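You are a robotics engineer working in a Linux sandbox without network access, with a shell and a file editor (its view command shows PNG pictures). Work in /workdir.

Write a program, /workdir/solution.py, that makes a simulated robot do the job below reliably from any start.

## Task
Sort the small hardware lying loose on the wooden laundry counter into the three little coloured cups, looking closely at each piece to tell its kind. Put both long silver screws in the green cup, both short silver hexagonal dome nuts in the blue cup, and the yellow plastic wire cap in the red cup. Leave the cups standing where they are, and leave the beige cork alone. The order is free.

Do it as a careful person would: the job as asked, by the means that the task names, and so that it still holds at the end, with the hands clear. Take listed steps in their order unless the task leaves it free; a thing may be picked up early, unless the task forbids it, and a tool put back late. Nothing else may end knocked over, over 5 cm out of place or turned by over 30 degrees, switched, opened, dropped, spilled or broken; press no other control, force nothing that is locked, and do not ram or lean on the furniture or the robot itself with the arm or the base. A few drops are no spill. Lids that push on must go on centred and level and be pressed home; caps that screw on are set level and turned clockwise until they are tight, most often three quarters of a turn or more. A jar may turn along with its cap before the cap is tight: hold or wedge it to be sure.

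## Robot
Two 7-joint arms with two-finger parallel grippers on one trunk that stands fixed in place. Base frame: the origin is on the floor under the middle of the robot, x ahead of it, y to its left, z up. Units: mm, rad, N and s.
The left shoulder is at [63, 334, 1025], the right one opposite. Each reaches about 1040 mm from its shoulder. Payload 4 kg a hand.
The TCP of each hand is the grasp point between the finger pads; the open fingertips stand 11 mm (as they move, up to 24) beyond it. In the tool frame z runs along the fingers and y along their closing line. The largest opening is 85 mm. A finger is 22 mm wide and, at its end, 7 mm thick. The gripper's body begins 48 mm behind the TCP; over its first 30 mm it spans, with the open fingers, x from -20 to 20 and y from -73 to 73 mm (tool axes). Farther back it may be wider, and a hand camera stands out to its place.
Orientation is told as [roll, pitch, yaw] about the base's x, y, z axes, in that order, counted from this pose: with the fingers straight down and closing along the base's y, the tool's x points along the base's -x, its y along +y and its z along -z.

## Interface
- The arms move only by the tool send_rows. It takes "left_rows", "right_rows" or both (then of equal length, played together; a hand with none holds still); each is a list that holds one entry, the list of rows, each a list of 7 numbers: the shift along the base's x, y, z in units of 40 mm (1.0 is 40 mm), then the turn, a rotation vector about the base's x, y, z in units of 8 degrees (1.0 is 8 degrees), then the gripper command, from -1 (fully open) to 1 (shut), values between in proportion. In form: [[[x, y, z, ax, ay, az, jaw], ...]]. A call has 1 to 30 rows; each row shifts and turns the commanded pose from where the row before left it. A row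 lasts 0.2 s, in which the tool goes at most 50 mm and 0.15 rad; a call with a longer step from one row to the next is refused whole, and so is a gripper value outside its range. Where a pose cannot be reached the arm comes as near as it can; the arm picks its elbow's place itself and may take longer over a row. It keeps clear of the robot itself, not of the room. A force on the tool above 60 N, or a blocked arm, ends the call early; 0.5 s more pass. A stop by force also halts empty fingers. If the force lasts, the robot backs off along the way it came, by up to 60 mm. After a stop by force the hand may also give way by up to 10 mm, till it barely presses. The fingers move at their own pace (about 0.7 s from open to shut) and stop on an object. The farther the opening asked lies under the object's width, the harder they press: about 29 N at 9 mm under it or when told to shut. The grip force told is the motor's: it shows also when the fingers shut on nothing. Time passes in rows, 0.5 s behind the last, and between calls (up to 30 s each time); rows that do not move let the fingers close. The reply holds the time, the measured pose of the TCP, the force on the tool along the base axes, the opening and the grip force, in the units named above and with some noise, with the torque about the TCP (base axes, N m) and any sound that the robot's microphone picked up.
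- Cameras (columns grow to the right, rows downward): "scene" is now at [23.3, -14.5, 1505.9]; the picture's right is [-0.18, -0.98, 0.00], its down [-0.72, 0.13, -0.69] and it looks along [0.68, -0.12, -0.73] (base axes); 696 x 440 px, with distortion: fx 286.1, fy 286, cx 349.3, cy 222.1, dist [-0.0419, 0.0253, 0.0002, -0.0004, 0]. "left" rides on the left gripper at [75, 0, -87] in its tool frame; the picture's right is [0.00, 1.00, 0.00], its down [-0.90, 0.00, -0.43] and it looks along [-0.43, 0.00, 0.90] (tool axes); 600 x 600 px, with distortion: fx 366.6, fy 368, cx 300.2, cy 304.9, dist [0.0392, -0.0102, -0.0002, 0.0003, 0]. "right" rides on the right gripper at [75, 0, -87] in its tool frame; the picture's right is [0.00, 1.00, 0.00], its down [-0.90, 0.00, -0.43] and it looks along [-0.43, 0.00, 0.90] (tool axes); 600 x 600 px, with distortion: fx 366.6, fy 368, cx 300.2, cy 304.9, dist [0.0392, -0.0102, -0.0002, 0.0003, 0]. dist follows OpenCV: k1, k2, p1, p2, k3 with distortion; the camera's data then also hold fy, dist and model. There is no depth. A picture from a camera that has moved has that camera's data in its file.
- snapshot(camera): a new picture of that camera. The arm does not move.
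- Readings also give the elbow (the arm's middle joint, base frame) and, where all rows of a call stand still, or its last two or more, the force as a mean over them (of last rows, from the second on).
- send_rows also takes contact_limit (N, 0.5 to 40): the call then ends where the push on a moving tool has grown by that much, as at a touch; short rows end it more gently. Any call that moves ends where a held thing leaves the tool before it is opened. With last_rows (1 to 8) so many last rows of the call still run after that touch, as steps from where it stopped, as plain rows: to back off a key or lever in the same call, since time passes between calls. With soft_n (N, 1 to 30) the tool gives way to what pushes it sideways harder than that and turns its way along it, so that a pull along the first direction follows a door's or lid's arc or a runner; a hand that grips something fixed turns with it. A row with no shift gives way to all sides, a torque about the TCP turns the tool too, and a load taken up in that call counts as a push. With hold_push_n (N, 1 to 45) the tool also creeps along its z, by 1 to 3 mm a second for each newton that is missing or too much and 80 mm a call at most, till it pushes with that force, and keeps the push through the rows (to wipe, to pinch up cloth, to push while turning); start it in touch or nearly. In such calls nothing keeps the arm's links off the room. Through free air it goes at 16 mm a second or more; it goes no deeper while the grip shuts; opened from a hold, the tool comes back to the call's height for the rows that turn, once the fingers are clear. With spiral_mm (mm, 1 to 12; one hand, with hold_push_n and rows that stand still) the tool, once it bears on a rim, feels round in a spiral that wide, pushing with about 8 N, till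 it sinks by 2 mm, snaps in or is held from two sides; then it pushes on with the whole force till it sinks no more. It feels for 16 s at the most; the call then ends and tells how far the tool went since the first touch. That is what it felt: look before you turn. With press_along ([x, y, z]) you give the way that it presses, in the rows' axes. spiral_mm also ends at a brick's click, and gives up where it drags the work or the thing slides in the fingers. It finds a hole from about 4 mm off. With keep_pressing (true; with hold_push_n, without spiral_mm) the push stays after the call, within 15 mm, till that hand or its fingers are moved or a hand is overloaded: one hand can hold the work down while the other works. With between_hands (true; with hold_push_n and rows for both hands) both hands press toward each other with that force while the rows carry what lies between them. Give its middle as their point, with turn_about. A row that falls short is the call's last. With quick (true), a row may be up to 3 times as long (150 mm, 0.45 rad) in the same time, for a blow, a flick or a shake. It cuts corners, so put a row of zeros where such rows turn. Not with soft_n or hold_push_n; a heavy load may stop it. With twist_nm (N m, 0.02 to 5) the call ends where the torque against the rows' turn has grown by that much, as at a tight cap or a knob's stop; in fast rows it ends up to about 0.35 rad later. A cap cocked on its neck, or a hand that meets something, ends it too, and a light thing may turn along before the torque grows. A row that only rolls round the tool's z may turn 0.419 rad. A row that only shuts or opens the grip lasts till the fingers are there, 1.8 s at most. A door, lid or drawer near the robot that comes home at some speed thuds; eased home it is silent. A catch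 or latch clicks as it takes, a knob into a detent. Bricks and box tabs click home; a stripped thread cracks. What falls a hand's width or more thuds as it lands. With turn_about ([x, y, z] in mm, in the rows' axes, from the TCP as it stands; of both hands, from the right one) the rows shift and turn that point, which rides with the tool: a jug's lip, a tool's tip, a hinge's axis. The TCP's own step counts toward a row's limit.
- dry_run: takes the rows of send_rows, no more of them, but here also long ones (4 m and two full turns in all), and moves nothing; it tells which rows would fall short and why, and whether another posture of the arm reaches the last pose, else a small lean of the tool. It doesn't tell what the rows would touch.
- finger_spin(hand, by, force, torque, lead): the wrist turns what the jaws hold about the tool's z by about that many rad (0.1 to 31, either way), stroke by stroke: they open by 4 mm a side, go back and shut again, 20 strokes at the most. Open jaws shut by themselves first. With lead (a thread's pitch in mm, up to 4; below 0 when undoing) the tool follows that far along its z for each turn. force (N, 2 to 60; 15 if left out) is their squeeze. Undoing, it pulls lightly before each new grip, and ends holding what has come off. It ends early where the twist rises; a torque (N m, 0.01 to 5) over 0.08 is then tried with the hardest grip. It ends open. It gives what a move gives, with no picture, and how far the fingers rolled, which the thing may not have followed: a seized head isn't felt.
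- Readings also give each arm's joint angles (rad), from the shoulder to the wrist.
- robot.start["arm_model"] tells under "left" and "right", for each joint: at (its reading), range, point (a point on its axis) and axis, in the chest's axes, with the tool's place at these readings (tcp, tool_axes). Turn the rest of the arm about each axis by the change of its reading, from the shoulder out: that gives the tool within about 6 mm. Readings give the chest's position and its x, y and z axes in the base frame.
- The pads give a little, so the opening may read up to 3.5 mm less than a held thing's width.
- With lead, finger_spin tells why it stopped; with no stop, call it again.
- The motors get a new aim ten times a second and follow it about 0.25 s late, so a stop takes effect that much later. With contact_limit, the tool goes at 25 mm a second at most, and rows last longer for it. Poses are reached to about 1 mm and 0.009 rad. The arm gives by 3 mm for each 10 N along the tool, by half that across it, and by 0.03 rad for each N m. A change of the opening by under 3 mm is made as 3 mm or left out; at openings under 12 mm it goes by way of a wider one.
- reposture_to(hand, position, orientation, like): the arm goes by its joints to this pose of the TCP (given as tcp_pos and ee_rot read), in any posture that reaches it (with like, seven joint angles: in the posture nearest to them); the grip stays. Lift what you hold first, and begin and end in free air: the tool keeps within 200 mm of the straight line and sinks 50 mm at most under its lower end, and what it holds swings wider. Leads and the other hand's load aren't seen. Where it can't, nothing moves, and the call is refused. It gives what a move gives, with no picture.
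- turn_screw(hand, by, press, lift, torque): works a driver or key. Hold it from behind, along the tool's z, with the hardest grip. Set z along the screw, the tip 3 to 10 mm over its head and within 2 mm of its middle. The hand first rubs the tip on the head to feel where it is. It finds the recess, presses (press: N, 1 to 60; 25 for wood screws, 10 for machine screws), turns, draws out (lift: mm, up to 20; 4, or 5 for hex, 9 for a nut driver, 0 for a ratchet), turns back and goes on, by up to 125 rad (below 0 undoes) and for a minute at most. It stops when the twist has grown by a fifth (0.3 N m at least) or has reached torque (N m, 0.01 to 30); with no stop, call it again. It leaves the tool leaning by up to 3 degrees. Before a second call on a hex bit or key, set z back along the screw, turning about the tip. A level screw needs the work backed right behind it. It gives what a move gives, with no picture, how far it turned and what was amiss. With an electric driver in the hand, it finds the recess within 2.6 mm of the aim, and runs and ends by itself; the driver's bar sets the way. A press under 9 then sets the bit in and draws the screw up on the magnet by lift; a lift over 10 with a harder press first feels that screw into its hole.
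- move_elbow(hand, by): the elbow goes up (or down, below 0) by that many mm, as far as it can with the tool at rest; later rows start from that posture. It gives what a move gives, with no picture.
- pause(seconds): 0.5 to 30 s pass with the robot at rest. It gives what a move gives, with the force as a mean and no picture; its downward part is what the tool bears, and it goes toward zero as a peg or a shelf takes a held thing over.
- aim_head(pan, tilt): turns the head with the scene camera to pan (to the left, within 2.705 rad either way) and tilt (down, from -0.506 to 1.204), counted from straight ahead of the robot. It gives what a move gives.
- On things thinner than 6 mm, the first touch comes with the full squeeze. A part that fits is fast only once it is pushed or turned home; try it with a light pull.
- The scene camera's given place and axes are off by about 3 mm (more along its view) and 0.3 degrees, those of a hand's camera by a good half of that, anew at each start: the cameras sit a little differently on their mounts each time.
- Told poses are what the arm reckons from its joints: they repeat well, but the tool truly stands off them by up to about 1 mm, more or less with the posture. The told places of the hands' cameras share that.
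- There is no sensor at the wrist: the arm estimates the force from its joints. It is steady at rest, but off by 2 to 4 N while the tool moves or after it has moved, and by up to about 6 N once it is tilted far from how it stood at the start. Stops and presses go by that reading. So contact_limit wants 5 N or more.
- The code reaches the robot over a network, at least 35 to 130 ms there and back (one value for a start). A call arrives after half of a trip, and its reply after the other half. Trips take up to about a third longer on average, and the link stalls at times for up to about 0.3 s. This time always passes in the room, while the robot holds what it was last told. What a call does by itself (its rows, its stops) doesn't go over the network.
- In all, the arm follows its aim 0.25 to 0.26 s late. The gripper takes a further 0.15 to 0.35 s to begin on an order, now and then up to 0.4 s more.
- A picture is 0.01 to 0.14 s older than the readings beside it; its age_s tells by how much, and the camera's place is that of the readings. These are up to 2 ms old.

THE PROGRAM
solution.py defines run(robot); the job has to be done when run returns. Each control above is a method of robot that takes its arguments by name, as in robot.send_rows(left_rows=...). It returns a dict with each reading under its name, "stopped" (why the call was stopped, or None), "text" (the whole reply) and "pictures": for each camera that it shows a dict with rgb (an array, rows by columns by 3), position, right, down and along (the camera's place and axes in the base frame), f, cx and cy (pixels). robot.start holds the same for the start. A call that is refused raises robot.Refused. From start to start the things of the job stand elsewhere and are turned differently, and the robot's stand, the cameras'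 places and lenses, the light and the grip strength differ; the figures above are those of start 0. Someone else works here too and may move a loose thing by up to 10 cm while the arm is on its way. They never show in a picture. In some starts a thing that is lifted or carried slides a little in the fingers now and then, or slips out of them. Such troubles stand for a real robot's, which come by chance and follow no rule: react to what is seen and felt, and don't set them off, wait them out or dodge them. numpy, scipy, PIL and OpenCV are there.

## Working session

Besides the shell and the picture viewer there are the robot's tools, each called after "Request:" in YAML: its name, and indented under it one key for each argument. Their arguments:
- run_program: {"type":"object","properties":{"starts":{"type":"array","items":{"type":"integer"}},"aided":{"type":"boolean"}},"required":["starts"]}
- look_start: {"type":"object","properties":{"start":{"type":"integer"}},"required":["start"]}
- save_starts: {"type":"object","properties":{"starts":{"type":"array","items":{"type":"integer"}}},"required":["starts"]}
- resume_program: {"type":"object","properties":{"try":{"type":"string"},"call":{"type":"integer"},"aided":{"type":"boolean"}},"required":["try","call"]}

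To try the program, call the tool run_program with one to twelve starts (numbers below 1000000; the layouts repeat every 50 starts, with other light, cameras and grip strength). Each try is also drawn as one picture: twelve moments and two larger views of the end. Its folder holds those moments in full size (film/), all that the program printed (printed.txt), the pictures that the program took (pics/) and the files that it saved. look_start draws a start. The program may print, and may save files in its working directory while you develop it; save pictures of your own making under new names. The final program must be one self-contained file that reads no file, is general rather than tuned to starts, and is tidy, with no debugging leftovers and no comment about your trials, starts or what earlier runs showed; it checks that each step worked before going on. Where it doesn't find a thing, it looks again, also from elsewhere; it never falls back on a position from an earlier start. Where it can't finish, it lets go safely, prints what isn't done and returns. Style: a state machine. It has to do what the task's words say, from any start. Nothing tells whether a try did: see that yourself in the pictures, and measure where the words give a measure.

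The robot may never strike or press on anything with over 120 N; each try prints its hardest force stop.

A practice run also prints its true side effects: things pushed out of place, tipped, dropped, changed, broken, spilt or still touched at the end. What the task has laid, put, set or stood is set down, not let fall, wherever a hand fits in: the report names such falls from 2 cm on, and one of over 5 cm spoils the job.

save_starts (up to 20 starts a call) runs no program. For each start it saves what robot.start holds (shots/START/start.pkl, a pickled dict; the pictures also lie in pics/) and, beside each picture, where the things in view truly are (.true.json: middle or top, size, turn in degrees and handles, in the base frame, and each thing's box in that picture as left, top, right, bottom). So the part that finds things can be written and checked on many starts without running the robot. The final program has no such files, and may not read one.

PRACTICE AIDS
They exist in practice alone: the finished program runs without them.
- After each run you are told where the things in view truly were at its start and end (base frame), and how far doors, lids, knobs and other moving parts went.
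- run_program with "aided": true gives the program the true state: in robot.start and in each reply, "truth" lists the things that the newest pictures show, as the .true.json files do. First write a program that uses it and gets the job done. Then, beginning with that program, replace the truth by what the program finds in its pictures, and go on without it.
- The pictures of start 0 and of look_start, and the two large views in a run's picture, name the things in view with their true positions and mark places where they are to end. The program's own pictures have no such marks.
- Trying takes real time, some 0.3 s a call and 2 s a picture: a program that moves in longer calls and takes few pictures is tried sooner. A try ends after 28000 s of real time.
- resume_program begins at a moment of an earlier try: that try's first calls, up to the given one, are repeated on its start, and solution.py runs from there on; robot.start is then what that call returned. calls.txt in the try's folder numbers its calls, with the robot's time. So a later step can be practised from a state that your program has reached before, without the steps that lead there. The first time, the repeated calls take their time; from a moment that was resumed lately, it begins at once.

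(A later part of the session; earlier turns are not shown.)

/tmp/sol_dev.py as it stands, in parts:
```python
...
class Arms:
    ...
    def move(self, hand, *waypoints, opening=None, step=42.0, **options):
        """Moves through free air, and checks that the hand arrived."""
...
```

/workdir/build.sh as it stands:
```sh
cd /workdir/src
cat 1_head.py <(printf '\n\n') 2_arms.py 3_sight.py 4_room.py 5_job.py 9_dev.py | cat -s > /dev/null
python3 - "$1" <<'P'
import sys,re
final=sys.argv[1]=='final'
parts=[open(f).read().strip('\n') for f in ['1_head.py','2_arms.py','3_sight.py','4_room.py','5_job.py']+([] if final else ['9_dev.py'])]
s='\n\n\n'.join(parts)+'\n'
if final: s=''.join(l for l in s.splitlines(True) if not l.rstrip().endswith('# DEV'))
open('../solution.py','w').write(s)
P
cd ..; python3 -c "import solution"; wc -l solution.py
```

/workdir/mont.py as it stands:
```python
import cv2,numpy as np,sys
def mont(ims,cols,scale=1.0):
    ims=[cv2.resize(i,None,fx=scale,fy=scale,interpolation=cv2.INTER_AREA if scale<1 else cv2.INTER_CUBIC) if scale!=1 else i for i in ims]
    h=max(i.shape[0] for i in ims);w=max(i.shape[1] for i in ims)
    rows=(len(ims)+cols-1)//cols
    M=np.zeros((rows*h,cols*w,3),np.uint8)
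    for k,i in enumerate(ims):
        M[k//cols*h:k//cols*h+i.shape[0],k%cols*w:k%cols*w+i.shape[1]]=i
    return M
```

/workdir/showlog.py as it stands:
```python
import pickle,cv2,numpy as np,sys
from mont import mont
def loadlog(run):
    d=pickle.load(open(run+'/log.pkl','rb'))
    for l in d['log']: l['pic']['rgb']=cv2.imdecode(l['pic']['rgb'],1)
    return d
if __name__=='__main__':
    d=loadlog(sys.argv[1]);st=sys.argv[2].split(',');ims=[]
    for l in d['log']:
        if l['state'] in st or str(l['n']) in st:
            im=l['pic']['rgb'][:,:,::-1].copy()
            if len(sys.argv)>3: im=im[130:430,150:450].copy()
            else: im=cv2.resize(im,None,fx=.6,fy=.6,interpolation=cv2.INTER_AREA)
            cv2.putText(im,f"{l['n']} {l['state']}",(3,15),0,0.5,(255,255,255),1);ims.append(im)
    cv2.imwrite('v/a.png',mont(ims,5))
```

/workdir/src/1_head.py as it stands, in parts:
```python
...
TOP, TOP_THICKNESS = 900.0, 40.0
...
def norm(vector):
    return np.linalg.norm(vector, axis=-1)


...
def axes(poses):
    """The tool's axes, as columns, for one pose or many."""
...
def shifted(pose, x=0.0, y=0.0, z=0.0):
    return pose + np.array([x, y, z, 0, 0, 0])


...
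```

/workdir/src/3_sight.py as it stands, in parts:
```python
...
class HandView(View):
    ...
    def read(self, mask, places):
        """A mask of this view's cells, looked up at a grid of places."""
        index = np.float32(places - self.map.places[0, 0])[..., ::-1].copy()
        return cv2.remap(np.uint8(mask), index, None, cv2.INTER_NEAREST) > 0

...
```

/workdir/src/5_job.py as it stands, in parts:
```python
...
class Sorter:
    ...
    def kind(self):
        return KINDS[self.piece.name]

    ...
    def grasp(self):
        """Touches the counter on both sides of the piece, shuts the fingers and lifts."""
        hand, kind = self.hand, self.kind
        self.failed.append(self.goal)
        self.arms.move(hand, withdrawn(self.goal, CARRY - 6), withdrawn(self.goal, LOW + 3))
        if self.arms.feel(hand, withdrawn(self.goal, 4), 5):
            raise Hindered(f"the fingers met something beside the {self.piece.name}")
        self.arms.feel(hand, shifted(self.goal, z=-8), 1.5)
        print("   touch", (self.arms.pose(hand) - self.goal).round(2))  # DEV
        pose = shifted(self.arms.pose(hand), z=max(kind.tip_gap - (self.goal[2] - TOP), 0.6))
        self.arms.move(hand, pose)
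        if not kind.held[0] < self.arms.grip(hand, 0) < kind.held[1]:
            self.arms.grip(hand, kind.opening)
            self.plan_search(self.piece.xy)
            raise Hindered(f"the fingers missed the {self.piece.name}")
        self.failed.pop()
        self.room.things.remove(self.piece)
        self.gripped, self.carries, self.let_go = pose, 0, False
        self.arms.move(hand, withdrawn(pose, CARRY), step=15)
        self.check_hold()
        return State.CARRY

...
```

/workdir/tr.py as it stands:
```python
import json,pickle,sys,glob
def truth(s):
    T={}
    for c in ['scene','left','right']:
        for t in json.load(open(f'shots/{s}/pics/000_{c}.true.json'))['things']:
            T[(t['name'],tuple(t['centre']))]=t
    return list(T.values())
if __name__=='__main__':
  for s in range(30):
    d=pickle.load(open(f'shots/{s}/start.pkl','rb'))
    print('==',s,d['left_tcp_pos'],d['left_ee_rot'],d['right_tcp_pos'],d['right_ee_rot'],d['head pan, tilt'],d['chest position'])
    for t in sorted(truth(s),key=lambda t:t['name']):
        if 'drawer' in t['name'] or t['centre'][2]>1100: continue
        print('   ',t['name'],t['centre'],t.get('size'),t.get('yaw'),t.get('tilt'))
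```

```bash
cd /workdir && for r in runs/01[023]*; do echo -n "$r: "; grep -E "touch|missed" $r/printed.txt | tr -s ' ' | cut -c1-30 | tr '\n' ' '; echo; done | cut -c1-250; grep -n "STATE\|cup \|release\|area\|touch" runs/013_start11/printed.txt | sed -n 20,60p | cut -c1-200
```

```text
runs/010_start10:  touch [ 0.52 0.32 -0.81 -0. -  touch [-0.01 0.38 -0.2 -0. -0  touch [ 0.02 -0.12 0.2 -0. 0.  touch [ 0.72 -0.56 -0.08 0. -  touch [ 0.05 -0.07 -0.5 -0. - 
runs/010_start3:  touch [-0.7 -1.66 -0.29 -0. -  touch [ 0.78 -0.43 0.6 -0. 0.  touch [-0.1 -0.4 0.2 0. -0. -  touch [ 0.32 -0.16 0.2 -0. 0.  touch [-0.3 -0.42 -0.1 -0. -0 
runs/012_start0:  touch [-0.38 0.29 1.1 0. -0.   touch [-0.17 0.27 0.7 -0.01 0  touch [-0.1 -0.14 1.1 -0. 0.   touch [-0.22 -1.18 0.6 0. 0.   touch [ 0.4 0.6 0.4 -0. 0. -0 
runs/012_start2:  touch [-0.35 -0.63 -1.31 -0.   touch [ 0.51 -0.61 -0.48 -0.   touch [ 0.3 0.1 -0.8 -0. 0. 0  touch [-0.53 0.08 -0.3 -0. -0  touch [ 0.01 -0.08 -1.1 0. -0 
runs/012_start4:  touch [-0.82 0.15 -0.43 -0. 0  touch [-0.25 0.35 -0.6 -0. 0.  touch [-0.17 -0.22 -0.5 -0. 0  touch [ 0.36 -0.72 0. -0.01 -  touch [-0.26 0.24 0.3 -0. 0.  
runs/012_start5:  touch [-0.46 0.14 -0.99 0. 0.  touch [ 0.33 0.3 -0.8 -0. 0.0  touch [-0.63 0.25 0.09 0. -0.  touch [ 0.05 -0.25 -0.68 -0.   touch [ 0.09 -0.35 -0.2 -0. -  touch [-0.63 0.11 0.3 0. -0.  
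runs/012_start6:  touch [-0.36 -0.64 -0.7 -0.01  touch [-0.11 -0.03 -0.8 0. 0.  touch [ 0.33 0.39 0.1 0. 0.01  touch [ 0.24 -0.34 -0.2 -0.01  touch [-0.32 -0.38 -0.7 -0. - 
runs/012_start7:  touch [ 0.16 0.33 -0.68 -0. 0  touch [-1.11 -0.81 -0.7 0. -0  touch [-0.2 0.19 0.3 0. 0. 0.  touch [-0.27 -0.13 0.1 0. 0.   touch [-0.47 -0.21 -0.32 -0.  
runs/012_start8:  touch [-1.28 -0.83 -0.41 -0.   touch [ 0.07 -0.29 -0.51 0.01  touch [ 0.3 -0.16 0.3 0. -0.   touch [-0.22 0.2 0.09 0. 0. -  touch [-0.7 -0.05 -0.47 -0. - 
runs/012_start9:  touch [-0.05 0.13 -0.17 -0. 0  touch [-0.57 -0.1 -0.7 0. 0.   touch [ 0.56 -0.05 0. 0. 0. -  touch [ 0.19 0.02 -0.7 -0. 0.  touch [-0.6 0.38 -0.2 -0. -0. 
runs/013_start1:  touch [-0.39 -1.13 -0.51 -0.   touch [-0. -0.58 0. -0. -0. -  touch [-0.01 -0.2 -0.3 -0. 0.  touch [-0.15 -0.03 -0.2 -0. -  touch [-0.37 0.25 0.2 -0.01 0 
runs/013_start11:  touch [ 0.39 -0.12 -0.2 0. 0.  touch [-0.04 -0.62 -0.5 0. -0  touch [ 0.3 -0.24 -0.1 -0. 0.  touch [-0.48 -0.21 -0.44 0. -  touch [-0.09 -0.3 -0.64 0. -0 
runs/013_start12:  touch [ 0.18 0.63 -0.4 -0. 0.  touch [ 0.19 -0.15 -0.5 -0.01  touch [-0.01 -0.37 0.2 0. 0.   touch [ 0.25 -0.14 0.5 -0. -0  touch [ 0.02 -0.04 -0.4 -0. - 
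runs/013_start13:  touch [-0.11 -0.3 0.2 0. 0. 0  touch [-0.59 0.32 -1.07 0.01   touch [-0.09 0.78 -0.1 0. 0.   touch [-0.19 0.41 -0.4 0. -0.  touch [-0.62 0.11 -0.81 -0. 0 
runs/013_start14:  touch [-0.9 -0.58 -0.45 -0. 0  touch [ 0.36 -0.04 0. -0. 0.   touch [-0.28 0.34 -0.3 0.01 -  touch [-0.77 0.99 -0.1 -0. 0.  touch [ 0.11 0.33 -0.5 0. -0. 
runs/013_start15:  touch [-0.2 -0.21 -0.3 0. 0.   touch [ 0.31 0.14 -0.3 -0. 0.  touch [-0.72 -0.09 -0.51 -0.  grasp: the fingers missed the   touch [ 0.1 0.12 -0.4 -0. -0.  touch [-0.01 0.06 0.1 0. -0.   touch [-0.57 0.43 -0.4 -0.01  grasp: the fing
runs/013_start16:  touch [-0.07 0.27 -1.3 0. -0.  touch [ 0.23 -0.11 -0.9 -0.01  touch [-0.3 0.13 -1.2 0. 0. -  touch [ 0.35 0.67 -0.7 -0. -0  touch [ 0.75 -0.92 -0.4 0. -0 
runs/013_start17:  touch [-0.64 -0.62 -1.07 -0.   touch [-0.03 -0.49 -0.72 0. -  touch [-1.01 0.1 -0.9 0. 0. 0  touch [ 0.03 0.79 -0.4 -0. -0  touch [-0.04 -0.02 -0.1 -0. 0 
57:STATE APPROACH 50 nut[488.9 120.4]
63:STATE GRASP 53 nut[489.7 120.3]
67:   touch [-0.04 -0.62 -0.5   0.   -0.    0.  ]
71:STATE CARRY 59 nut[489.7 120.3]
73:   cup [-0.5 -0.3] 0.44 cost 5.4
74:STATE RELEASE 61 nut[489.7 120.3]
77:   release [845.75   6.3  924.62  -0.91   0.48  -0.2 ] [-0.15  0.5   0.42 -0.   -0.    0.  ] load [ 5.4  0.5 18.2]
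80:STATE CONFIRM 67 nut[489.7 120.3]
83:   area 229.75 before 0.0
84:STATE CHOOSE 70 nut[489.7 120.3]
85:STATE INSPECT_CUP 70 screw[471.3 -27.6]
91:   contents Contents(area=160.0, middle=array([ 6.81484375, -2.403125  ]))
92:STATE INSPECT_PIECE 74 screw[471.3 -27.6]
94:STATE APPROACH 76 screw[468.7 -25.4]
100:STATE GRASP 79 screw[468.5 -25.1]
104:   touch [ 0.3  -0.24 -0.1  -0.    0.    0.  ]
108:STATE CARRY 85 screw[468.5 -25.1]
110:   cup [0.9 1.7] 0.64 cost 3.7
111:STATE RELEASE 87 screw[468.5 -25.1]
114:   release [ 843.57 -132.72  919.71    1.29    0.39    0.1 ] [0.49 0.01 0.24 0.   0.   0.01] load [ 5.6  2.9 15.3]
117:STATE CONFIRM 93 screw[468.5 -25.1]
120:   area 290.75 before 160.0
121:STATE CHOOSE 96 screw[468.5 -25.1]
122:STATE INSPECT_CUP 96 cap[720.1 -64.4]
126:   contents Contents(area=0.0, middle=array([0., 0.]))
127:STATE INSPECT_PIECE 98 cap[720.1 -64.4]
129:STATE APPROACH 100 cap[720.1 -65.2]
135:STATE GRASP 103 cap[720.2 -65.2]
139:   touch [-0.48 -0.21 -0.44  0.   -0.    0.  ]
143:STATE CARRY 109 cap[720.2 -65.2]
145:   cup [2.  0.1] 0.64 cost 1.2
146:STATE RELEASE 111 cap[720.2 -65.2]
149:   release [604.11  38.88 917.27   0.6    0.     0.  ] [-0.47  0.3  -0.27  0.   -0.   -0.01] load [ 1.8  0.5 10.9]
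152:STATE CONFIRM 117 cap[720.2 -65.2]
155:   area 67.25 before 0.0
156:STATE CHOOSE 120 cap[720.2 -65.2]
157:STATE INSPECT_CUP 120 nut[ 588.4 -218.5]
163:   contents Contents(area=233.5, middle=array([ 7.42130621, -0.51766595]))
164:STATE INSPECT_PIECE 124 nut[ 588.4 -218.5]
166:STATE APPROACH 126 nut[ 592.1 -218.8]
172:STATE GRASP 129 nut[ 590.4 -220.3]
```

```bash
cd /workdir && python3 - <<'P'
from tr import truth
import numpy as np
for s in range(30):
    out=[]
    for t in truth(s):
        if t['name'] in('wood screw','cap nut','wire cap','muffin cup'):
            c=np.array(t['centre'][:2]);best=[]
            for sy in (330,-330):
                d=c-[60,sy];D=np.linalg.norm(d)
                ls=[l for l in np.arange(0,1.2,.01) if np.hypot(D-333.5*np.sin(l),(900 if t['name']!='muffin cup' else 922)+333.5*np.cos(l)-1025)<724]
                l=ls[0] if ls else 9
                ang=np.radians(t['yaw']+90)-np.arctan2(d[1],d[0])
                best.append((l*abs(np.sin(ang)) if t['name']=='wood screw' else l,l))
            b=min(best)
            if b[0]>0.02: out.append(f"{t['name'].split()[1]}{c.astype(int).tolist()} {b[0]:.2f}")
    print(s,'; '.join(sorted(out)))
P
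sed -n 108,120p runs/013_start11/printed.txt | cut -c1-220; python3 showlog.py runs/013_start11 87,90,93,95 
```

```text
0 cup[765, 18] 0.25; cup[817, -170] 0.26
1 
2 cup[745, -47] 0.17
3 cup[807, -361] 0.18; cup[823, -157] 0.28; nut[794, 50] 0.27
4 cup[808, -175] 0.23
5 cap[806, 69] 0.29; cup[729, 90] 0.08; cup[845, -79] 0.40; nut[758, -51] 0.18; screw[710, -21] 0.04
6 cup[701, 45] 0.05; cup[758, -238] 0.06; cup[827, -117] 0.32
7 cap[735, -17] 0.15; cup[734, -163] 0.03; nut[760, 54] 0.18
8 cup[835, -59] 0.39; cup[851, -327] 0.31; cup[861, -180] 0.38; nut[788, -376] 0.11; screw[755, -108] 0.11
9 cup[720, -55] 0.09; cup[759, -357] 0.04; cup[771, -158] 0.14; nut[766, 122] 0.13
10 cup[730, -106] 0.06
11 cap[721, -66] 0.06; cup[838, 8] 0.46; cup[839, -135] 0.34
12 cup[771, -298] 0.08
13 cup[794, -262] 0.15
14 cup[824, -199] 0.26; nut[749, 29] 0.18
15 cup[825, -159] 0.29; screw[764, -79] 0.16
16 cup[813, -344] 0.20
17 cup[829, -133] 0.32
18 
19 cap[767, 114] 0.14; cup[811, -197] 0.23; cup[824, 16] 0.41; cup[932, -159] 0.60; nut[802, -127] 0.23; nut[844, -391] 0.28
20 cup[753, -172] 0.08; cup[774, -77] 0.21; screw[702, -50] 0.02
21 cup[714, 76] 0.05; cup[836, -17] 0.44; nut[729, 3] 0.16
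22 cup[780, -93] 0.21; screw[720, -9] 0.05; screw[782, -248] 0.02
23 cup[824, -264] 0.24; cup[856, -352] 0.32; screw[750, -77] 0.12
24 cup[758, -28] 0.22; cup[776, -180] 0.14; cup[812, -311] 0.20
25 
26 cup[711, -39] 0.08; cup[812, -136] 0.27
27 
28 cup[860, -406] 0.34; nut[799, -143] 0.21; screw[757, -229] 0.04
29 cup[774, -102] 0.19
STATE CARRY 85 screw[468.5 -25.1]
  #86 send t164.6 r [834.0, -137.2, 971.2] w4.8 F[-0.8, 0.4, -0.4] q[0.18, 1.06, -0.29, 0.46, 0.28, 1.24, 0.98] el[420.0, -269.0, 1233.0]  
   cup [0.9 1.7] 0.64 cost 3.7
STATE RELEASE 87 screw[468.5 -25.1]
  #88 send t165.7 r [834.6, -134.9, 971.5] w4.8 F[1.4, 0.8, 0.3] q[0.19, 1.07, -0.29, 0.42, 0.28, 1.27, 0.98] el[423.0, -265.0, 1227.0]  
  #89 send t168.2 r [834.9, -135.1, 942.0] w4.8 F[-0.2, 0.0, 0.7] q[0.17, 1.06, -0.29, 0.56, 0.28, 1.14, 0.96] el[421.0, -273.0, 1233.0]  
   release [ 843.57 -132.72  919.71    1.29    0.39    0.1 ] [0.49 0.01 0.24 0.   0.   0.01] load [ 5.6  2.9 15.3]
  #91 send t169.7 r [834.6, -135.1, 941.6] w12.9 F[0.5, -0.5, 0.5] q[0.18, 1.06, -0.29, 0.56, 0.29, 1.14, 0.96] el[421.0, -271.0, 1232.0]  
  #92 send t171.6 r [835.2, -134.5, 972.7] w12.9 F[-0.1, -1.1, 0.3] q[0.19, 1.07, -0.29, 0.43, 0.27, 1.26, 0.98] el[423.0, -267.0, 1229.0]  
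STATE CONFIRM 93 screw[468.5 -25.1]
  #94 send t174.0 r [796.4, -144.4, 1065.8] w12.9 F[0.6, 0.0, -0.3] q[0.18, 0.93, -0.3, 0.43, 0.26, 1.4, 0.98] el[391.0, -275.0, 1279.0]  
  #95 send t176.8 r [763.7, -143.3, 1069.1] w85.1 F[1.7, 0.8, -0.9] q[0.28, 0.95, -0.1, 0.32, 0.18, 1.59, -0.3] el[389.0, -241.0, 1271.0]  
   area 290.75 before 160.0
```

View /workdir/v/a.png

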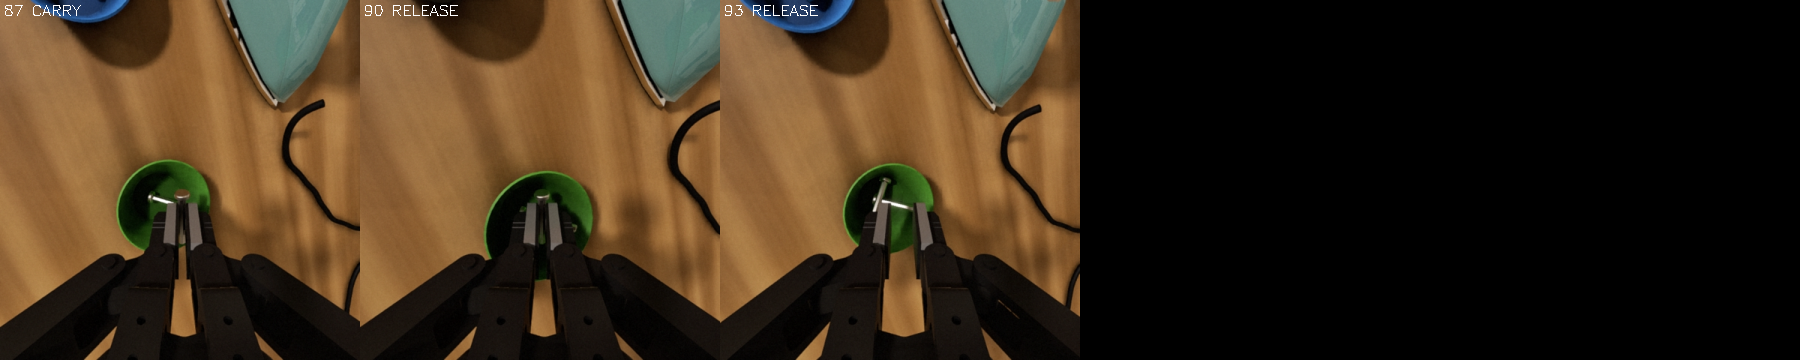

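```bash
cd /workdir && python3 - <<'P'
s=open('src/5_job.py').read()
old='''        pose = shifted(self.arms.pose(hand), z=max(kind.tip_gap - (self.goal[2] - TOP), 0.6))
        self.arms.move(hand, pose)
'''
new='''        # A hand that leans sideways has to sink as it shuts, or its upper finger passes over the piece.
        sink = abs(axes(self.goal)[2, 1]) * kind.opening / 2
        pose = shifted(self.arms.pose(hand), z=max(kind.tip_gap - (self.goal[2] - TOP), 0.6 - sink))
        self.arms.move(hand, pose)
'''
assert old in s
s=s.replace(old,new)
open('src/5_job.py','w').write(s)
P
bash build.sh dev; grep -n "STATE" runs/013_start15/printed.txt | sed -n 20,45p; sed -n 70,110p runs/013_start15/calls.txt | cut -c1-100
```

```text
1156 solution.py
88:STATE INSPECT_CUP 72 screw[765.1 -79.9]
93:STATE INSPECT_PIECE 74 screw[765.1 -79.9]
95:STATE APPROACH 76 screw[764.3 -79.8]
101:STATE GRASP 79 screw[763.2 -78.1]
110:STATE RECOVER 85 screw[763.2 -78.1]
114:STATE CHOOSE 88 screw[763.2 -78.1]
115:STATE INSPECT_CUP 88 nut[ 483.2 -174.4]
120:STATE INSPECT_PIECE 90 nut[ 483.2 -174.4]
122:STATE APPROACH 92 nut[ 483.7 -174.8]
128:STATE GRASP 95 nut[ 484.2 -174.3]
136:STATE CARRY 101 nut[ 484.2 -174.3]
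139:STATE RELEASE 103 nut[ 484.2 -174.3]
145:STATE CONFIRM 109 nut[ 484.2 -174.3]
149:STATE CHOOSE 112 nut[ 484.2 -174.3]
150:STATE INSPECT_CUP 112 screw[ 527.6 -343.8]
154:STATE INSPECT_PIECE 114 screw[ 527.6 -343.8]
156:STATE APPROACH 116 screw[ 527.2 -342.1]
161:STATE GRASP 119 screw[ 525.8 -342.2]
169:STATE CARRY 125 screw[ 525.8 -342.2]
172:STATE RELEASE 127 screw[ 525.8 -342.2]
178:STATE CONFIRM 133 screw[ 525.8 -342.2]
182:STATE CHOOSE 136 screw[ 525.8 -342.2]
183:STATE INSPECT_CUP 136 nut[ 550.7 -524.3]
187:STATE INSPECT_PIECE 138 nut[ 550.7 -524.3]
189:STATE CHOOSE 140 nut[ 550.7 -524.3]
190:STATE INSPECT_CUP 140 screw[773.  -76.1]
70 127.2 s send_rows
71 129.0 s send_rows
72 129.2 s snapshot
73 133.2 s send_rows
74 133.3 s snapshot
75 135.4 s send_rows
76 135.5 s snapshot
77 140.0 s send_rows
78 145.1 s send_rows
79 145.2 s snapshot
80 146.6 s send_rows
81 148.4 s send_rows
82 150.7 s send_rows
83 151.5 s send_rows
84 152.9 s send_rows
85 154.4 s send_rows
86 156.0 s send_rows
87 158.6 s send_rows
88 160.3 s reposture_to
89 165.1 s send_rows
90 165.2 s snapshot
91 167.9 s send_rows
92 168.0 s snapshot
93 171.3 s send_rows
94 176.1 s send_rows
95 176.2 s snapshot
96 177.4 s send_rows
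97 179.2 s send_rows
98 181.2 s send_rows
99 182.1 s send_rows
100 183.5 s send_rows
101 184.7 s send_rows
102 187.8 s send_rows
103 188.0 s snapshot
104 189.1 s send_rows
105 190.8 s send_rows
106 190.9 s snapshot
107 192.5 s send_rows
108 193.7 s send_rows
109 193.8 s snapshot
110 196.1 s send_rows
```

Request:
run_program:
  starts: [15,18,19,20,21,22,23,24]
  aided: true

```text
start 15: the program ran to its end; ended at 290 s after 162 calls; force stops 0; side effects: none; picture: runs/014_start15/film.png
truly, at the start (base frame, mm): wood screw middle [527.0, -341.0, 903.0], turned 101.0 degrees; muffin cup middle [825.0, -159.0, 916.0], turned -174.0 degrees; wood screw middle [764.0, -79.0, 903.0], turned 26.0 degrees; cap nut middle [483.0, -174.0, 906.0], turned -70.0 degrees; muffin cup middle [694.0, -72.0, 916.0], turned 162.0 degrees; cap nut middle [517.0, -62.0, 906.0], turned -179.0 degrees; wire cap middle [567.0, -69.0, 911.0], turned 130.0 degrees; muffin cup middle [627.0, 106.0, 916.0], turned -32.0 degrees; cork middle [660.0, 266.0, 915.0], turned 90.0 degrees; nuts drawer middle [349.0, -622.0, 1162.0], slid to 0.0 (shut 0.0, open 100.0); empty root soda can middle [560.0, -510.0, 961.0], turned 120.0 degrees; tumble dryer start button middle [484.0, 365.0, 760.0], slid to -0.0 (shut 0.0, open 2.0)
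truly, at the end (base frame, mm): muffin cup middle [825.0, -159.0, 916.0], turned -174.0 degrees; cap nut middle [706.0, -70.0, 913.0], turned -76.0 degrees; muffin cup middle [694.0, -72.0, 916.0], turned 162.0 degrees; cap nut middle [692.0, -72.0, 910.0], turned 173.0 degrees; wire cap middle [631.0, 109.0, 915.0], turned 137.0 degrees; muffin cup middle [627.0, 106.0, 916.0], turned -32.0 degrees; cap nut middle [315.0, -600.0, 1155.0], turned -177.0 degrees; shelf pin middle [383.0, -600.0, 1217.0], turned 177.0 degrees; shelf pins drawer middle [349.0, -622.0, 1229.0], slid to 0.0 (shut 0.0, open 100.0); nuts drawer middle [349.0, -622.0, 1162.0], slid to 0.0 (shut 0.0, open 100.0); felt pads drawer middle [349.0, -622.0, 1295.0], slid to 0.0 (shut 0.0, open 100.0); bumpers drawer middle [230.0, -622.0, 1162.0], slid to 0.0 (shut 0.0, open 100.0); magnets drawer middle [112.0, -623.0, 1162.0], slid to 0.0 (shut 0.0, open 100.0); empty root soda can middle [560.0, -510.0, 961.0], turned 120.0 degrees; tuesday morning slider middle [230.0, -681.0, 967.0], slid to 42.0 (shut 0.0, open 42.0); wednesday morning slider middle [272.0, -681.0, 935.0], slid to 0.0 (shut 0.0, open 42.0)
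truly, parts that move: nuts drawer slides from 0 (shut) to 100 (open) mm: 0 at the start, 0 to 0 on the way, 0 at the end; tumble dryer start button slides from 0 (shut) to 2 (open) mm: -0 at the start, -0 to -0 on the way, -0 at the end; wednesday morning slider slides from 0 (shut) to 42 (open) mm: 0 at the start, 0 to 0 on the way, 0 at the end; shelf pins drawer slides from 0 (shut) to 100 (open) mm: 0 at the start, 0 to 0 on the way, 0 at the end; felt pads drawer slides from 0 (shut) to 100 (open) mm: 0 at the start, 0 to 0 on the way, 0 at the end; bumpers drawer slides from 0 (shut) to 100 (open) mm: 0 at the start, 0 to 0 on the way, 0 at the end; tuesday morning slider slides from 0 (shut) to 42 (open) mm: 42 at the start, 42 to 42 on the way, 42 at the end; left minus contact slides from 0 (shut) to 4 (open) mm: -0 at the start, -0 to -0 on the way, -0 at the end

start 18: the program ran to its end; ended at 227 s after 142 calls; force stops 0; side effects: none; picture: runs/014_start18/film.png
truly, at the start (base frame, mm): wood screw middle [490.0, -237.0, 903.0], turned 49.0 degrees; muffin cup middle [635.0, -208.0, 916.0], turned -170.0 degrees; wood screw middle [537.0, -169.0, 903.0], turned 83.0 degrees; cap nut middle [451.0, -171.0, 906.0], turned -137.0 degrees; muffin cup middle [668.0, -33.0, 916.0], turned 25.0 degrees; cap nut middle [598.0, -105.0, 906.0], turned 143.0 degrees; wire cap middle [449.0, -206.0, 911.0], turned 152.0 degrees; muffin cup middle [651.0, 95.0, 916.0], turned -163.0 degrees; cork middle [610.0, 184.0, 915.0], turned 90.0 degrees; empty root soda can middle [510.0, -560.0, 961.0], turned 120.0 degrees
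truly, at the end (base frame, mm): wood screw middle [639.0, -211.0, 910.0], turned 119.0 degrees; muffin cup middle [635.0, -208.0, 916.0], turned -170.0 degrees; wood screw middle [635.0, -207.0, 907.0], turned 97.0 degrees; cap nut middle [680.0, -32.0, 913.0], turned 177.0 degrees; muffin cup middle [668.0, -33.0, 916.0], turned 25.0 degrees; cap nut middle [665.0, -33.0, 910.0], turned 176.0 degrees; wire cap middle [656.0, 99.0, 915.0], turned -165.0 degrees; muffin cup middle [651.0, 95.0, 916.0], turned -163.0 degrees; empty root soda can middle [510.0, -560.0, 961.0], turned 120.0 degrees; empty lime fizz can middle [510.0, -650.0, 961.0], turned 90.0 degrees
truly, parts that move: left minus contact slides from 0 (shut) to 4 (open) mm: -0 at the start, -0 to -0 on the way, -0 at the end; right minus contact slides from 0 (shut) to 4 (open) mm: -0 at the start, -0 to -0 on the way, -0 at the end; monday morning slider slides from 0 (shut) to 42 (open) mm: 42 at the start, 42 to 42 on the way, 42 at the end; thursday evening slider slides from 0 (shut) to 42 (open) mm: 0 at the start, 0 to 0 on the way, 0 at the end; friday evening slider slides from 0 (shut) to 42 (open) mm: 0 at the start, 0 to 0 on the way, 0 at the end; peg drawer slides from 0 (shut) to 450 (open) mm: 0 at the start, 0 to 0 on the way, 0 at the end; iron heat dial turns from 0 (shut) to 270 (open) degrees: 0 at the start, 0 to 0 on the way, 0 at the end; tumble dryer start button slides from 0 (shut) to 2 (open) mm: -0 at the start, -0 to -0 on the way, -0 at the end

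start 19: the program ran to its end; ended at 354 s after 200 calls; force stops 0; side effects: none; picture: runs/014_start19/film.png
truly, at the start (base frame, mm): wood screw middle [765.0, -422.0, 903.0], turned 70.0 degrees; muffin cup middle [811.0, -197.0, 916.0], turned -57.0 degrees; wood screw middle [710.0, 39.0, 903.0], turned -65.0 degrees; cap nut middle [844.0, -391.0, 906.0], turned 178.0 degrees; muffin cup middle [932.0, -159.0, 916.0], turned -23.0 degrees; cap nut middle [802.0, -127.0, 906.0], turned 10.0 degrees; wire cap middle [767.0, 114.0, 911.0], turned -81.0 degrees; muffin cup middle [824.0, 16.0, 916.0], turned -69.0 degrees; shelf pin middle [433.0, -600.0, 1217.0], turned 177.0 degrees; empty root soda can middle [610.0, -510.0, 961.0], turned 120.0 degrees; nuts drawer middle [399.0, -622.0, 1162.0], slid to 0.0 (shut 0.0, open 100.0); shelf pins drawer middle [399.0, -622.0, 1229.0], slid to 0.0 (shut 0.0, open 100.0); felt pads drawer middle [399.0, -622.0, 1295.0], slid to 0.0 (shut 0.0, open 100.0)
truly, at the end (base frame, mm): muffin cup middle [811.0, -197.0, 916.0], turned -57.0 degrees; wood screw middle [811.0, -197.0, 907.0], turned -81.0 degrees; muffin cup middle [932.0, -159.0, 916.0], turned -23.0 degrees; cap nut middle [947.0, -151.0, 923.0], turned 72.0 degrees; wire cap middle [833.0, 15.0, 915.0], turned -114.0 degrees; muffin cup middle [824.0, 16.0, 916.0], turned -69.0 degrees; wire caps drawer middle [280.0, -622.0, 1229.0], slid to 0.0 (shut 0.0, open 100.0); bumpers drawer middle [280.0, -622.0, 1162.0], slid to 0.0 (shut 0.0, open 100.0); shelf pin middle [399.0, -618.0, 1217.0], turned 175.0 degrees; shelf pins drawer middle [399.0, -622.0, 1229.0], slid to 0.0 (shut 0.0, open 100.0); felt pad middle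 [433.0, -600.0, 1283.0], turned 178.0 degrees; felt pad middle [399.0, -618.0, 1283.0], turned 179.0 degrees; nuts drawer middle [399.0, -622.0, 1162.0], slid to 0.0 (shut 0.0, open 100.0); felt pads drawer middle [399.0, -622.0, 1295.0], slid to 0.0 (shut 0.0, open 100.0); screws drawer middle [399.0, -622.0, 1362.0], slid to 0.0 (shut 0.0, open 100.0); monday morning slider middle [280.0, -681.0, 999.0], slid to 42.0 (shut 0.0, open 42.0)
truly, parts that move: nuts drawer slides from 0 (shut) to 100 (open) mm: 0 at the start, 0 to 0 on the way, 0 at the end; shelf pins drawer slides from 0 (shut) to 100 (open) mm: 0 at the start, 0 to 0 on the way, 0 at the end; felt pads drawer slides from 0 (shut) to 100 (open) mm: 0 at the start, 0 to 0 on the way, 0 at the end; wire caps drawer slides from 0 (shut) to 100 (open) mm: 0 at the start, 0 to 0 on the way, 0 at the end; bumpers drawer slides from 0 (shut) to 100 (open) mm: 0 at the start, 0 to 0 on the way, 0 at the end; left minus contact slides from 0 (shut) to 4 (open) mm: -0 at the start, -0 to -0 on the way, -0 at the end; right minus contact slides from 0 (shut) to 4 (open) mm: -0 at the start, -0 to -0 on the way, -0 at the end; peg drawer slides from 0 (shut) to 450 (open) mm: 0 at the start, 0 to 0 on the way, 0 at the end

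start 20: the program ran to its end; ended at 261 s after 150 calls; force stops 0; side effects: none; picture: runs/014_start20/film.png
truly, at the start (base frame, mm): wood screw middle [544.0, -244.0, 903.0], turned -12.0 degrees; muffin cup middle [753.0, -172.0, 916.0], turned 99.0 degrees; wood screw middle [702.0, -50.0, 903.0], turned 69.0 degrees; cap nut middle [745.0, -262.0, 906.0], turned -179.0 degrees; muffin cup middle [774.0, -77.0, 916.0], turned 87.0 degrees; cap nut middle [605.0, 161.0, 906.0], turned -37.0 degrees; wire cap middle [529.0, 118.0, 911.0], turned -87.0 degrees; muffin cup middle [674.0, 117.0, 916.0], turned -55.0 degrees; empty root soda can middle [560.0, -510.0, 961.0], turned 120.0 degrees; cork middle [660.0, 224.0, 915.0], turned 90.0 degrees
truly, at the end (base frame, mm): muffin cup middle [753.0, -172.0, 916.0], turned 99.0 degrees; wood screw middle [754.0, -171.0, 911.0], turned 109.0 degrees; muffin cup middle [774.0, -77.0, 916.0], turned 87.0 degrees; cap nut middle [772.0, -72.0, 910.0], turned -100.0 degrees; wire cap middle [676.0, 117.0, 915.0], turned -81.0 degrees; muffin cup middle [674.0, 117.0, 916.0], turned -55.0 degrees; shelf pin middle [315.0, -600.0, 1217.0], turned 176.0 degrees; cap nut middle [315.0, -600.0, 1155.0], turned -177.0 degrees; felt pad middle [315.0, -600.0, 1283.0], turned 177.0 degrees; felt pad middle [383.0, -600.0, 1283.0], turned 178.0 degrees; shelf pins drawer middle [349.0, -622.0, 1229.0], slid to 0.0 (shut 0.0, open 100.0); felt pad middle [349.0, -618.0, 1283.0], turned 179.0 degrees; nuts drawer middle [349.0, -622.0, 1162.0], slid to 0.0 (shut 0.0, open 100.0); door bumper middle [196.0, -600.0, 1153.0], turned 178.0 degrees; wire caps drawer middle [230.0, -622.0,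 1229.0], slid to 0.0 (shut 0.0, open 100.0); felt pads drawer middle [349.0, -622.0, 1295.0], slid to 0.0 (shut 0.0, open 100.0)
truly, parts that move: shelf pins drawer slides from 0 (shut) to 100 (open) mm: 0 at the start, 0 to 0 on the way, 0 at the end; nuts drawer slides from 0 (shut) to 100 (open) mm: 0 at the start, 0 to 0 on the way, 0 at the end; wire caps drawer slides from 0 (shut) to 100 (open) mm: 0 at the start, 0 to 0 on the way, 0 at the end; left minus contact slides from 0 (shut) to 4 (open) mm: -0 at the start, -0 to -0 on the way, -0 at the end; right minus contact slides from 0 (shut) to 4 (open) mm: -0 at the start, -0 to -0 on the way, -0 at the end; peg drawer slides from 0 (shut) to 450 (open) mm: 0 at the start, 0 to 0 on the way, 0 at the end; iron heat dial turns from 0 (shut) to 270 (open) degrees: 0 at the start, 0 to 0 on the way, 0 at the end; felt pads drawer slides from 0 (shut) to 100 (open) mm: 0 at the start, 0 to 0 on the way, 0 at the end

start 21: the program ran to its end; ended at 249 s after 146 calls; force stops 0; side effects: none; picture: runs/014_start21/film.png
truly, at the start (base frame, mm): wood screw middle [554.0, -117.0, 903.0], turned -117.0 degrees; muffin cup middle [719.0, -184.0, 916.0], turned 64.0 degrees; wood screw middle [597.0, -33.0, 903.0], turned -114.0 degrees; cap nut middle [500.0, -316.0, 906.0], turned -178.0 degrees; muffin cup middle [836.0, -17.0, 916.0], turned 177.0 degrees; cap nut middle [729.0, 3.0, 906.0], turned 70.0 degrees; wire cap middle [531.0, 152.0, 911.0], turned 161.0 degrees; muffin cup middle [714.0, 76.0, 916.0], turned 179.0 degrees; empty root soda can middle [560.0, -560.0, 961.0], turned 120.0 degrees; cork middle [660.0, 228.0, 915.0], turned 90.0 degrees
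truly, at the end (base frame, mm): muffin cup middle [719.0, -184.0, 916.0], turned 64.0 degrees; muffin cup middle [836.0, -17.0, 916.0], turned 177.0 degrees; cap nut middle [840.0, -18.0, 910.0], turned 112.0 degrees; wire cap middle [728.0, 75.0, 916.0], turned 161.0 degrees; muffin cup middle [714.0, 76.0, 916.0], turned 178.0 degrees; cap nut middle [315.0, -650.0, 1155.0], turned -177.0 degrees; door bumper middle [264.0, -650.0, 1153.0], turned 177.0 degrees; felt pad middle [383.0, -650.0, 1283.0], turned 178.0 degrees; shelf pins drawer middle [349.0, -673.0, 1229.0], slid to 0.0 (shut 0.0, open 100.0); felt pad middle [349.0, -668.0, 1283.0], turned 179.0 degrees; nuts drawer middle [349.0, -673.0, 1162.0], slid to 0.0 (shut 0.0, open 100.0); wire caps drawer middle [230.0, -673.0, 1229.0], slid to 0.0 (shut 0.0, open 100.0); felt pads drawer middle [349.0, -673.0, 1295.0], slid to 0.0 (shut 0.0, open 100.0); bumpers drawer middle [230.0, -673.0, 1162.0], slid to 0.0 (shut 0.0, open 100.0); screws drawer middle [349.0, -673.0, 1362.0], slid to 0.0 (shut 0.0, open 100.0); empty root soda can middle [560.0, -560.0, 961.0], turned 120.0 degrees
truly, parts that move: shelf pins drawer slides from 0 (shut) to 100 (open) mm: 0 at the start, 0 to 0 on the way, 0 at the end; nuts drawer slides from 0 (shut) to 100 (open) mm: 0 at the start, 0 to 0 on the way, 0 at the end; wire caps drawer slides from 0 (shut) to 100 (open) mm: 0 at the start, 0 to 0 on the way, 0 at the end; felt pads drawer slides from 0 (shut) to 100 (open) mm: 0 at the start, 0 to 0 on the way, 0 at the end; bumpers drawer slides from 0 (shut) to 100 (open) mm: 0 at the start, 0 to 0 on the way, 0 at the end; knobs drawer slides from 0 (shut) to 100 (open) mm: 0 at the start, 0 to 0 on the way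, 0 at the end; corks drawer slides from 0 (shut) to 100 (open) mm: 0 at the start, 0 to 0 on the way, 0 at the end; left minus contact slides from 0 (shut) to 4 (open) mm: -0 at the start, -0 to -0 on the way, -0 at the end

start 22: the program ran to its end; ended at 253 s after 146 calls; force stops 0; side effects: none; picture: runs/014_start22/film.png
truly, at the start (base frame, mm): wood screw middle [782.0, -248.0, 903.0], turned 53.0 degrees; muffin cup middle [637.0, -220.0, 916.0], turned 16.0 degrees; wood screw middle [720.0, -9.0, 903.0], turned 141.0 degrees; cap nut middle [587.0, -321.0, 906.0], turned -161.0 degrees; muffin cup middle [780.0, -93.0, 916.0], turned 7.0 degrees; cap nut middle [484.0, 107.0, 906.0], turned -46.0 degrees; wire cap middle [544.0, 114.0, 911.0], turned -110.0 degrees; muffin cup middle [547.0, -67.0, 916.0], turned 119.0 degrees; cork middle [660.0, 128.0, 915.0], turned 90.0 degrees; empty root soda can middle [560.0, -510.0, 961.0], turned 120.0 degrees; tumble dryer start button middle [484.0, 365.0, 760.0], slid to -0.0 (shut 0.0, open 2.0)
truly, at the end (base frame, mm): muffin cup middle [637.0, -220.0, 916.0], turned 16.0 degrees; cap nut middle [785.0, -81.0, 913.0], turned -17.0 degrees; muffin cup middle [780.0, -93.0, 916.0], turned 7.0 degrees; cap nut middle [783.0, -94.0, 910.0], turned -40.0 degrees; wire cap middle [547.0, -68.0, 915.0], turned -120.0 degrees; muffin cup middle [547.0, -67.0, 916.0], turned 119.0 degrees; shelf pin middle [383.0, -600.0, 1217.0], turned 177.0 degrees; shelf pins drawer middle [349.0, -622.0, 1229.0], slid to 0.0 (shut 0.0, open 100.0); nuts drawer middle [349.0, -622.0, 1162.0], slid to 0.0 (shut 0.0, open 100.0); felt pads drawer middle [349.0, -622.0, 1295.0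], slid to 0.0 (shut 0.0, open 100.0); magnets drawer middle [112.0, -623.0, 1162.0], slid to 0.0 (shut 0.0, open 100.0); empty root soda can middle [560.0, -510.0, 961.0], turned 120.0 degrees; wednesday morning slider middle [272.0, -681.0, 935.0], slid to 0.0 (shut 0.0, open 42.0); empty lime fizz can middle [560.0, -600.0, 961.0], turned 90.0 degrees
truly, parts that move: tumble dryer start button slides from 0 (shut) to 2 (open) mm: -0 at the start, -0 to -0 on the way, -0 at the end; shelf pins drawer slides from 0 (shut) to 100 (open) mm: 0 at the start, 0 to 0 on the way, 0 at the end; nuts drawer slides from 0 (shut) to 100 (open) mm: 0 at the start, 0 to 0 on the way, 0 at the end; felt pads drawer slides from 0 (shut) to 100 (open) mm: 0 at the start, 0 to 0 on the way, 0 at the end; wednesday morning slider slides from 0 (shut) to 42 (open) mm: 0 at the start, 0 to 0 on the way, 0 at the end; left minus contact slides from 0 (shut) to 4 (open) mm: -0 at the start, -0 to -0 on the way, -0 at the end; right minus contact slides from 0 (shut) to 4 (open) mm: -0 at the start, -0 to -0 on the way, -0 at the end; peg drawer slides from 0 (shut) to 450 (open) mm: 0 at the start, 0 to 0 on the way, 0 at the end

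start 23: the program ran to its end; ended at 267 s after 150 calls; force stops 0; side effects: none; picture: runs/014_start23/film.png
truly, at the start (base frame, mm): wood screw middle [543.0, -334.0, 903.0], turned 74.0 degrees; muffin cup middle [856.0, -352.0, 916.0], turned -173.0 degrees; wood screw middle [750.0, -77.0, 903.0], turned -4.0 degrees; cap nut middle [505.0, -264.0, 906.0], turned 44.0 degrees; muffin cup middle [824.0, -264.0, 916.0], turned 150.0 degrees; cap nut middle [609.0, 129.0, 906.0], turned 85.0 degrees; wire cap middle [501.0, -160.0, 911.0], turned 154.0 degrees; muffin cup middle [627.0, -167.0, 916.0], turned 145.0 degrees; shelf pin middle [383.0, -600.0, 1217.0], turned 177.0 degrees; cap nut middle [315.0, -600.0, 1155.0], turned -177.0 degrees; felt pad middle [315.0, -600.0, 1283.0], turned 177.0 degrees; felt pad middle [383.0, -600.0, 1283.0], turned 178.0 degrees; spare drawer knob middle [264.0, -600.0, 1292.0], turned 175.0 degrees; shelf pins drawer middle [349.0, -622.0, 1229.0], slid to 0.0 (shut 0.0, open 100.0); nuts drawer middle [349.0, -622.0, 1162.0], slid to 0.0 (shut 0.0, open 100.0); felt pad middle [349.0, -618.0, 1283.0], turned 179.0 degrees
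truly, at the end (base frame, mm): muffin cup middle [856.0, -352.0, 916.0], turned -173.0 degrees; muffin cup middle [824.0, -263.0, 916.0], turned 150.0 degrees; cap nut middle [830.0, -266.0, 910.0], turned 65.0 degrees; wire cap middle [629.0, -167.0, 915.0], turned 151.0 degrees; muffin cup middle [627.0, -167.0, 916.0], turned 145.0 degrees; shelf pin middle [315.0, -600.0, 1217.0], turned 176.0 degrees; cap nut middle [315.0, -600.0, 1155.0], turned -177.0 degrees; door bumper middle [264.0, -600.0, 1153.0], turned 177.0 degrees; felt pad middle [383.0, -600.0, 1283.0], turned 178.0 degrees; shelf pins drawer middle [349.0, -622.0, 1229.0], slid to 0.0 (shut 0.0, open 100.0); nuts drawer middle [349.0, -622.0, 1162.0], slid to 0.0 (shut 0.0, open 100.0); wire caps drawer middle [230.0, -622.0, 1229.0], slid to 0.0 (shut 0.0, open 100.0); felt pads drawer middle [349.0, -622.0, 1295.0], slid to 0.0 (shut 0.0, open 100.0); bumpers drawer middle [230.0, -622.0, 1162.0], slid to 0.0 (shut 0.0, open 100.0); screws drawer middle [349.0, -622.0, 1362.0], slid to 0.0 (shut 0.0, open 100.0); magnets drawer middle [112.0, -623.0, 1162.0], slid to 0.0 (shut 0.0, open 100.0)
truly, parts that move: shelf pins drawer slides from 0 (shut) to 100 (open) mm: 0 at the start, 0 to 0 on the way, 0 at the end; nuts drawer slides from 0 (shut) to 100 (open) mm: 0 at the start, 0 to 0 on the way, 0 at the end; wire caps drawer slides from 0 (shut) to 100 (open) mm: 0 at the start, 0 to 0 on the way, 0 at the end; felt pads drawer slides from 0 (shut) to 100 (open) mm: 0 at the start, 0 to 0 on the way, 0 at the end; left minus contact slides from 0 (shut) to 4 (open) mm: -0 at the start, -0 to -0 on the way, -0 at the end; right minus contact slides from 0 (shut) to 4 (open) mm: -0 at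 the start, -0 to -0 on the way, -0 at the end; peg drawer slides from 0 (shut) to 450 (open) mm: 0 at the start, 0 to 0 on the way, 0 at the end; iron heat dial turns from 0 (shut) to 270 (open) degrees: 0 at the start, 0 to 0 on the way, 0 at the end

start 24: the program ran to its end; ended at 260 s after 146 calls; force stops 0; side effects: none; picture: runs/014_start24/film.png
truly, at the start (base frame, mm): wood screw middle [534.0, -389.0, 903.0], turned 131.0 degrees; muffin cup middle [812.0, -311.0, 916.0], turned 66.0 degrees; wood screw middle [478.0, -259.0, 903.0], turned -75.0 degrees; cap nut middle [507.0, -107.0, 906.0], turned -13.0 degrees; muffin cup middle [776.0, -180.0, 916.0], turned -96.0 degrees; cap nut middle [503.0, 47.0, 906.0], turned -84.0 degrees; wire cap middle [667.0, 34.0, 911.0], turned 46.0 degrees; muffin cup middle [758.0, -28.0, 916.0], turned -115.0 degrees; cork middle [660.0, 166.0, 915.0], turned 90.0 degrees; empty root soda can middle [560.0, -560.0, 961.0], turned 120.0 degrees; nuts drawer middle [349.0, -672.0, 1162.0], slid to 0.0 (shut 0.0, open 100.0); shelf pins drawer middle [349.0, -672.0, 1229.0], slid to 0.0 (shut 0.0, open 100.0); felt pads drawer middle [349.0, -672.0, 1295.0], slid to 0.0 (shut 0.0, open 100.0)
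truly, at the end (base frame, mm): muffin cup middle [812.0, -311.0, 916.0], turned 66.0 degrees; cap nut middle [789.0, -173.0, 915.0], turned -21.0 degrees; muffin cup middle [776.0, -180.0, 916.0], turned -96.0 degrees; cap nut middle [779.0, -182.0, 910.0], turned -111.0 degrees; wire cap middle [766.0, -25.0, 915.0], turned 69.0 degrees; muffin cup middle [758.0, -28.0, 916.0], turned -115.0 degrees; shelf pins drawer middle [349.0, -672.0, 1229.0], slid to 0.0 (shut 0.0, open 100.0); nuts drawer middle [349.0, -672.0, 1162.0], slid to 0.0 (shut 0.0, open 100.0); felt pads drawer middle [349.0, -672.0, 1295.0], slid to 0.0 (shut 0.0, open 100.0); empty root soda can middle [560.0, -560.0, 961.0], turned 120.0 degrees
truly, parts that move: nuts drawer slides from 0 (shut) to 100 (open) mm: 0 at the start, 0 to 0 on the way, 0 at the end; shelf pins drawer slides from 0 (shut) to 100 (open) mm: 0 at the start, 0 to 0 on the way, 0 at the end; felt pads drawer slides from 0 (shut) to 100 (open) mm: 0 at the start, 0 to 0 on the way, 0 at the end; left minus contact slides from 0 (shut) to 4 (open) mm: -0 at the start, -0 to -0 on the way, -0 at the end; right minus contact slides from 0 (shut) to 4 (open) mm: -0 at the start, -0 to -0 on the way, -0 at the end; peg drawer slides from 0 (shut) to 450 (open) mm: 0 at the start, 0 to 0 on the way, 0 at the end; iron heat dial turns from 0 (shut) to 270 (open) degrees: 0 at the start, 0 to 0 on the way, 0 at the end; tumble dryer start button slides from 0 (shut) to 2 (open) mm: -0 at the start, -0 to -0 on the way, -0 at the end
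```

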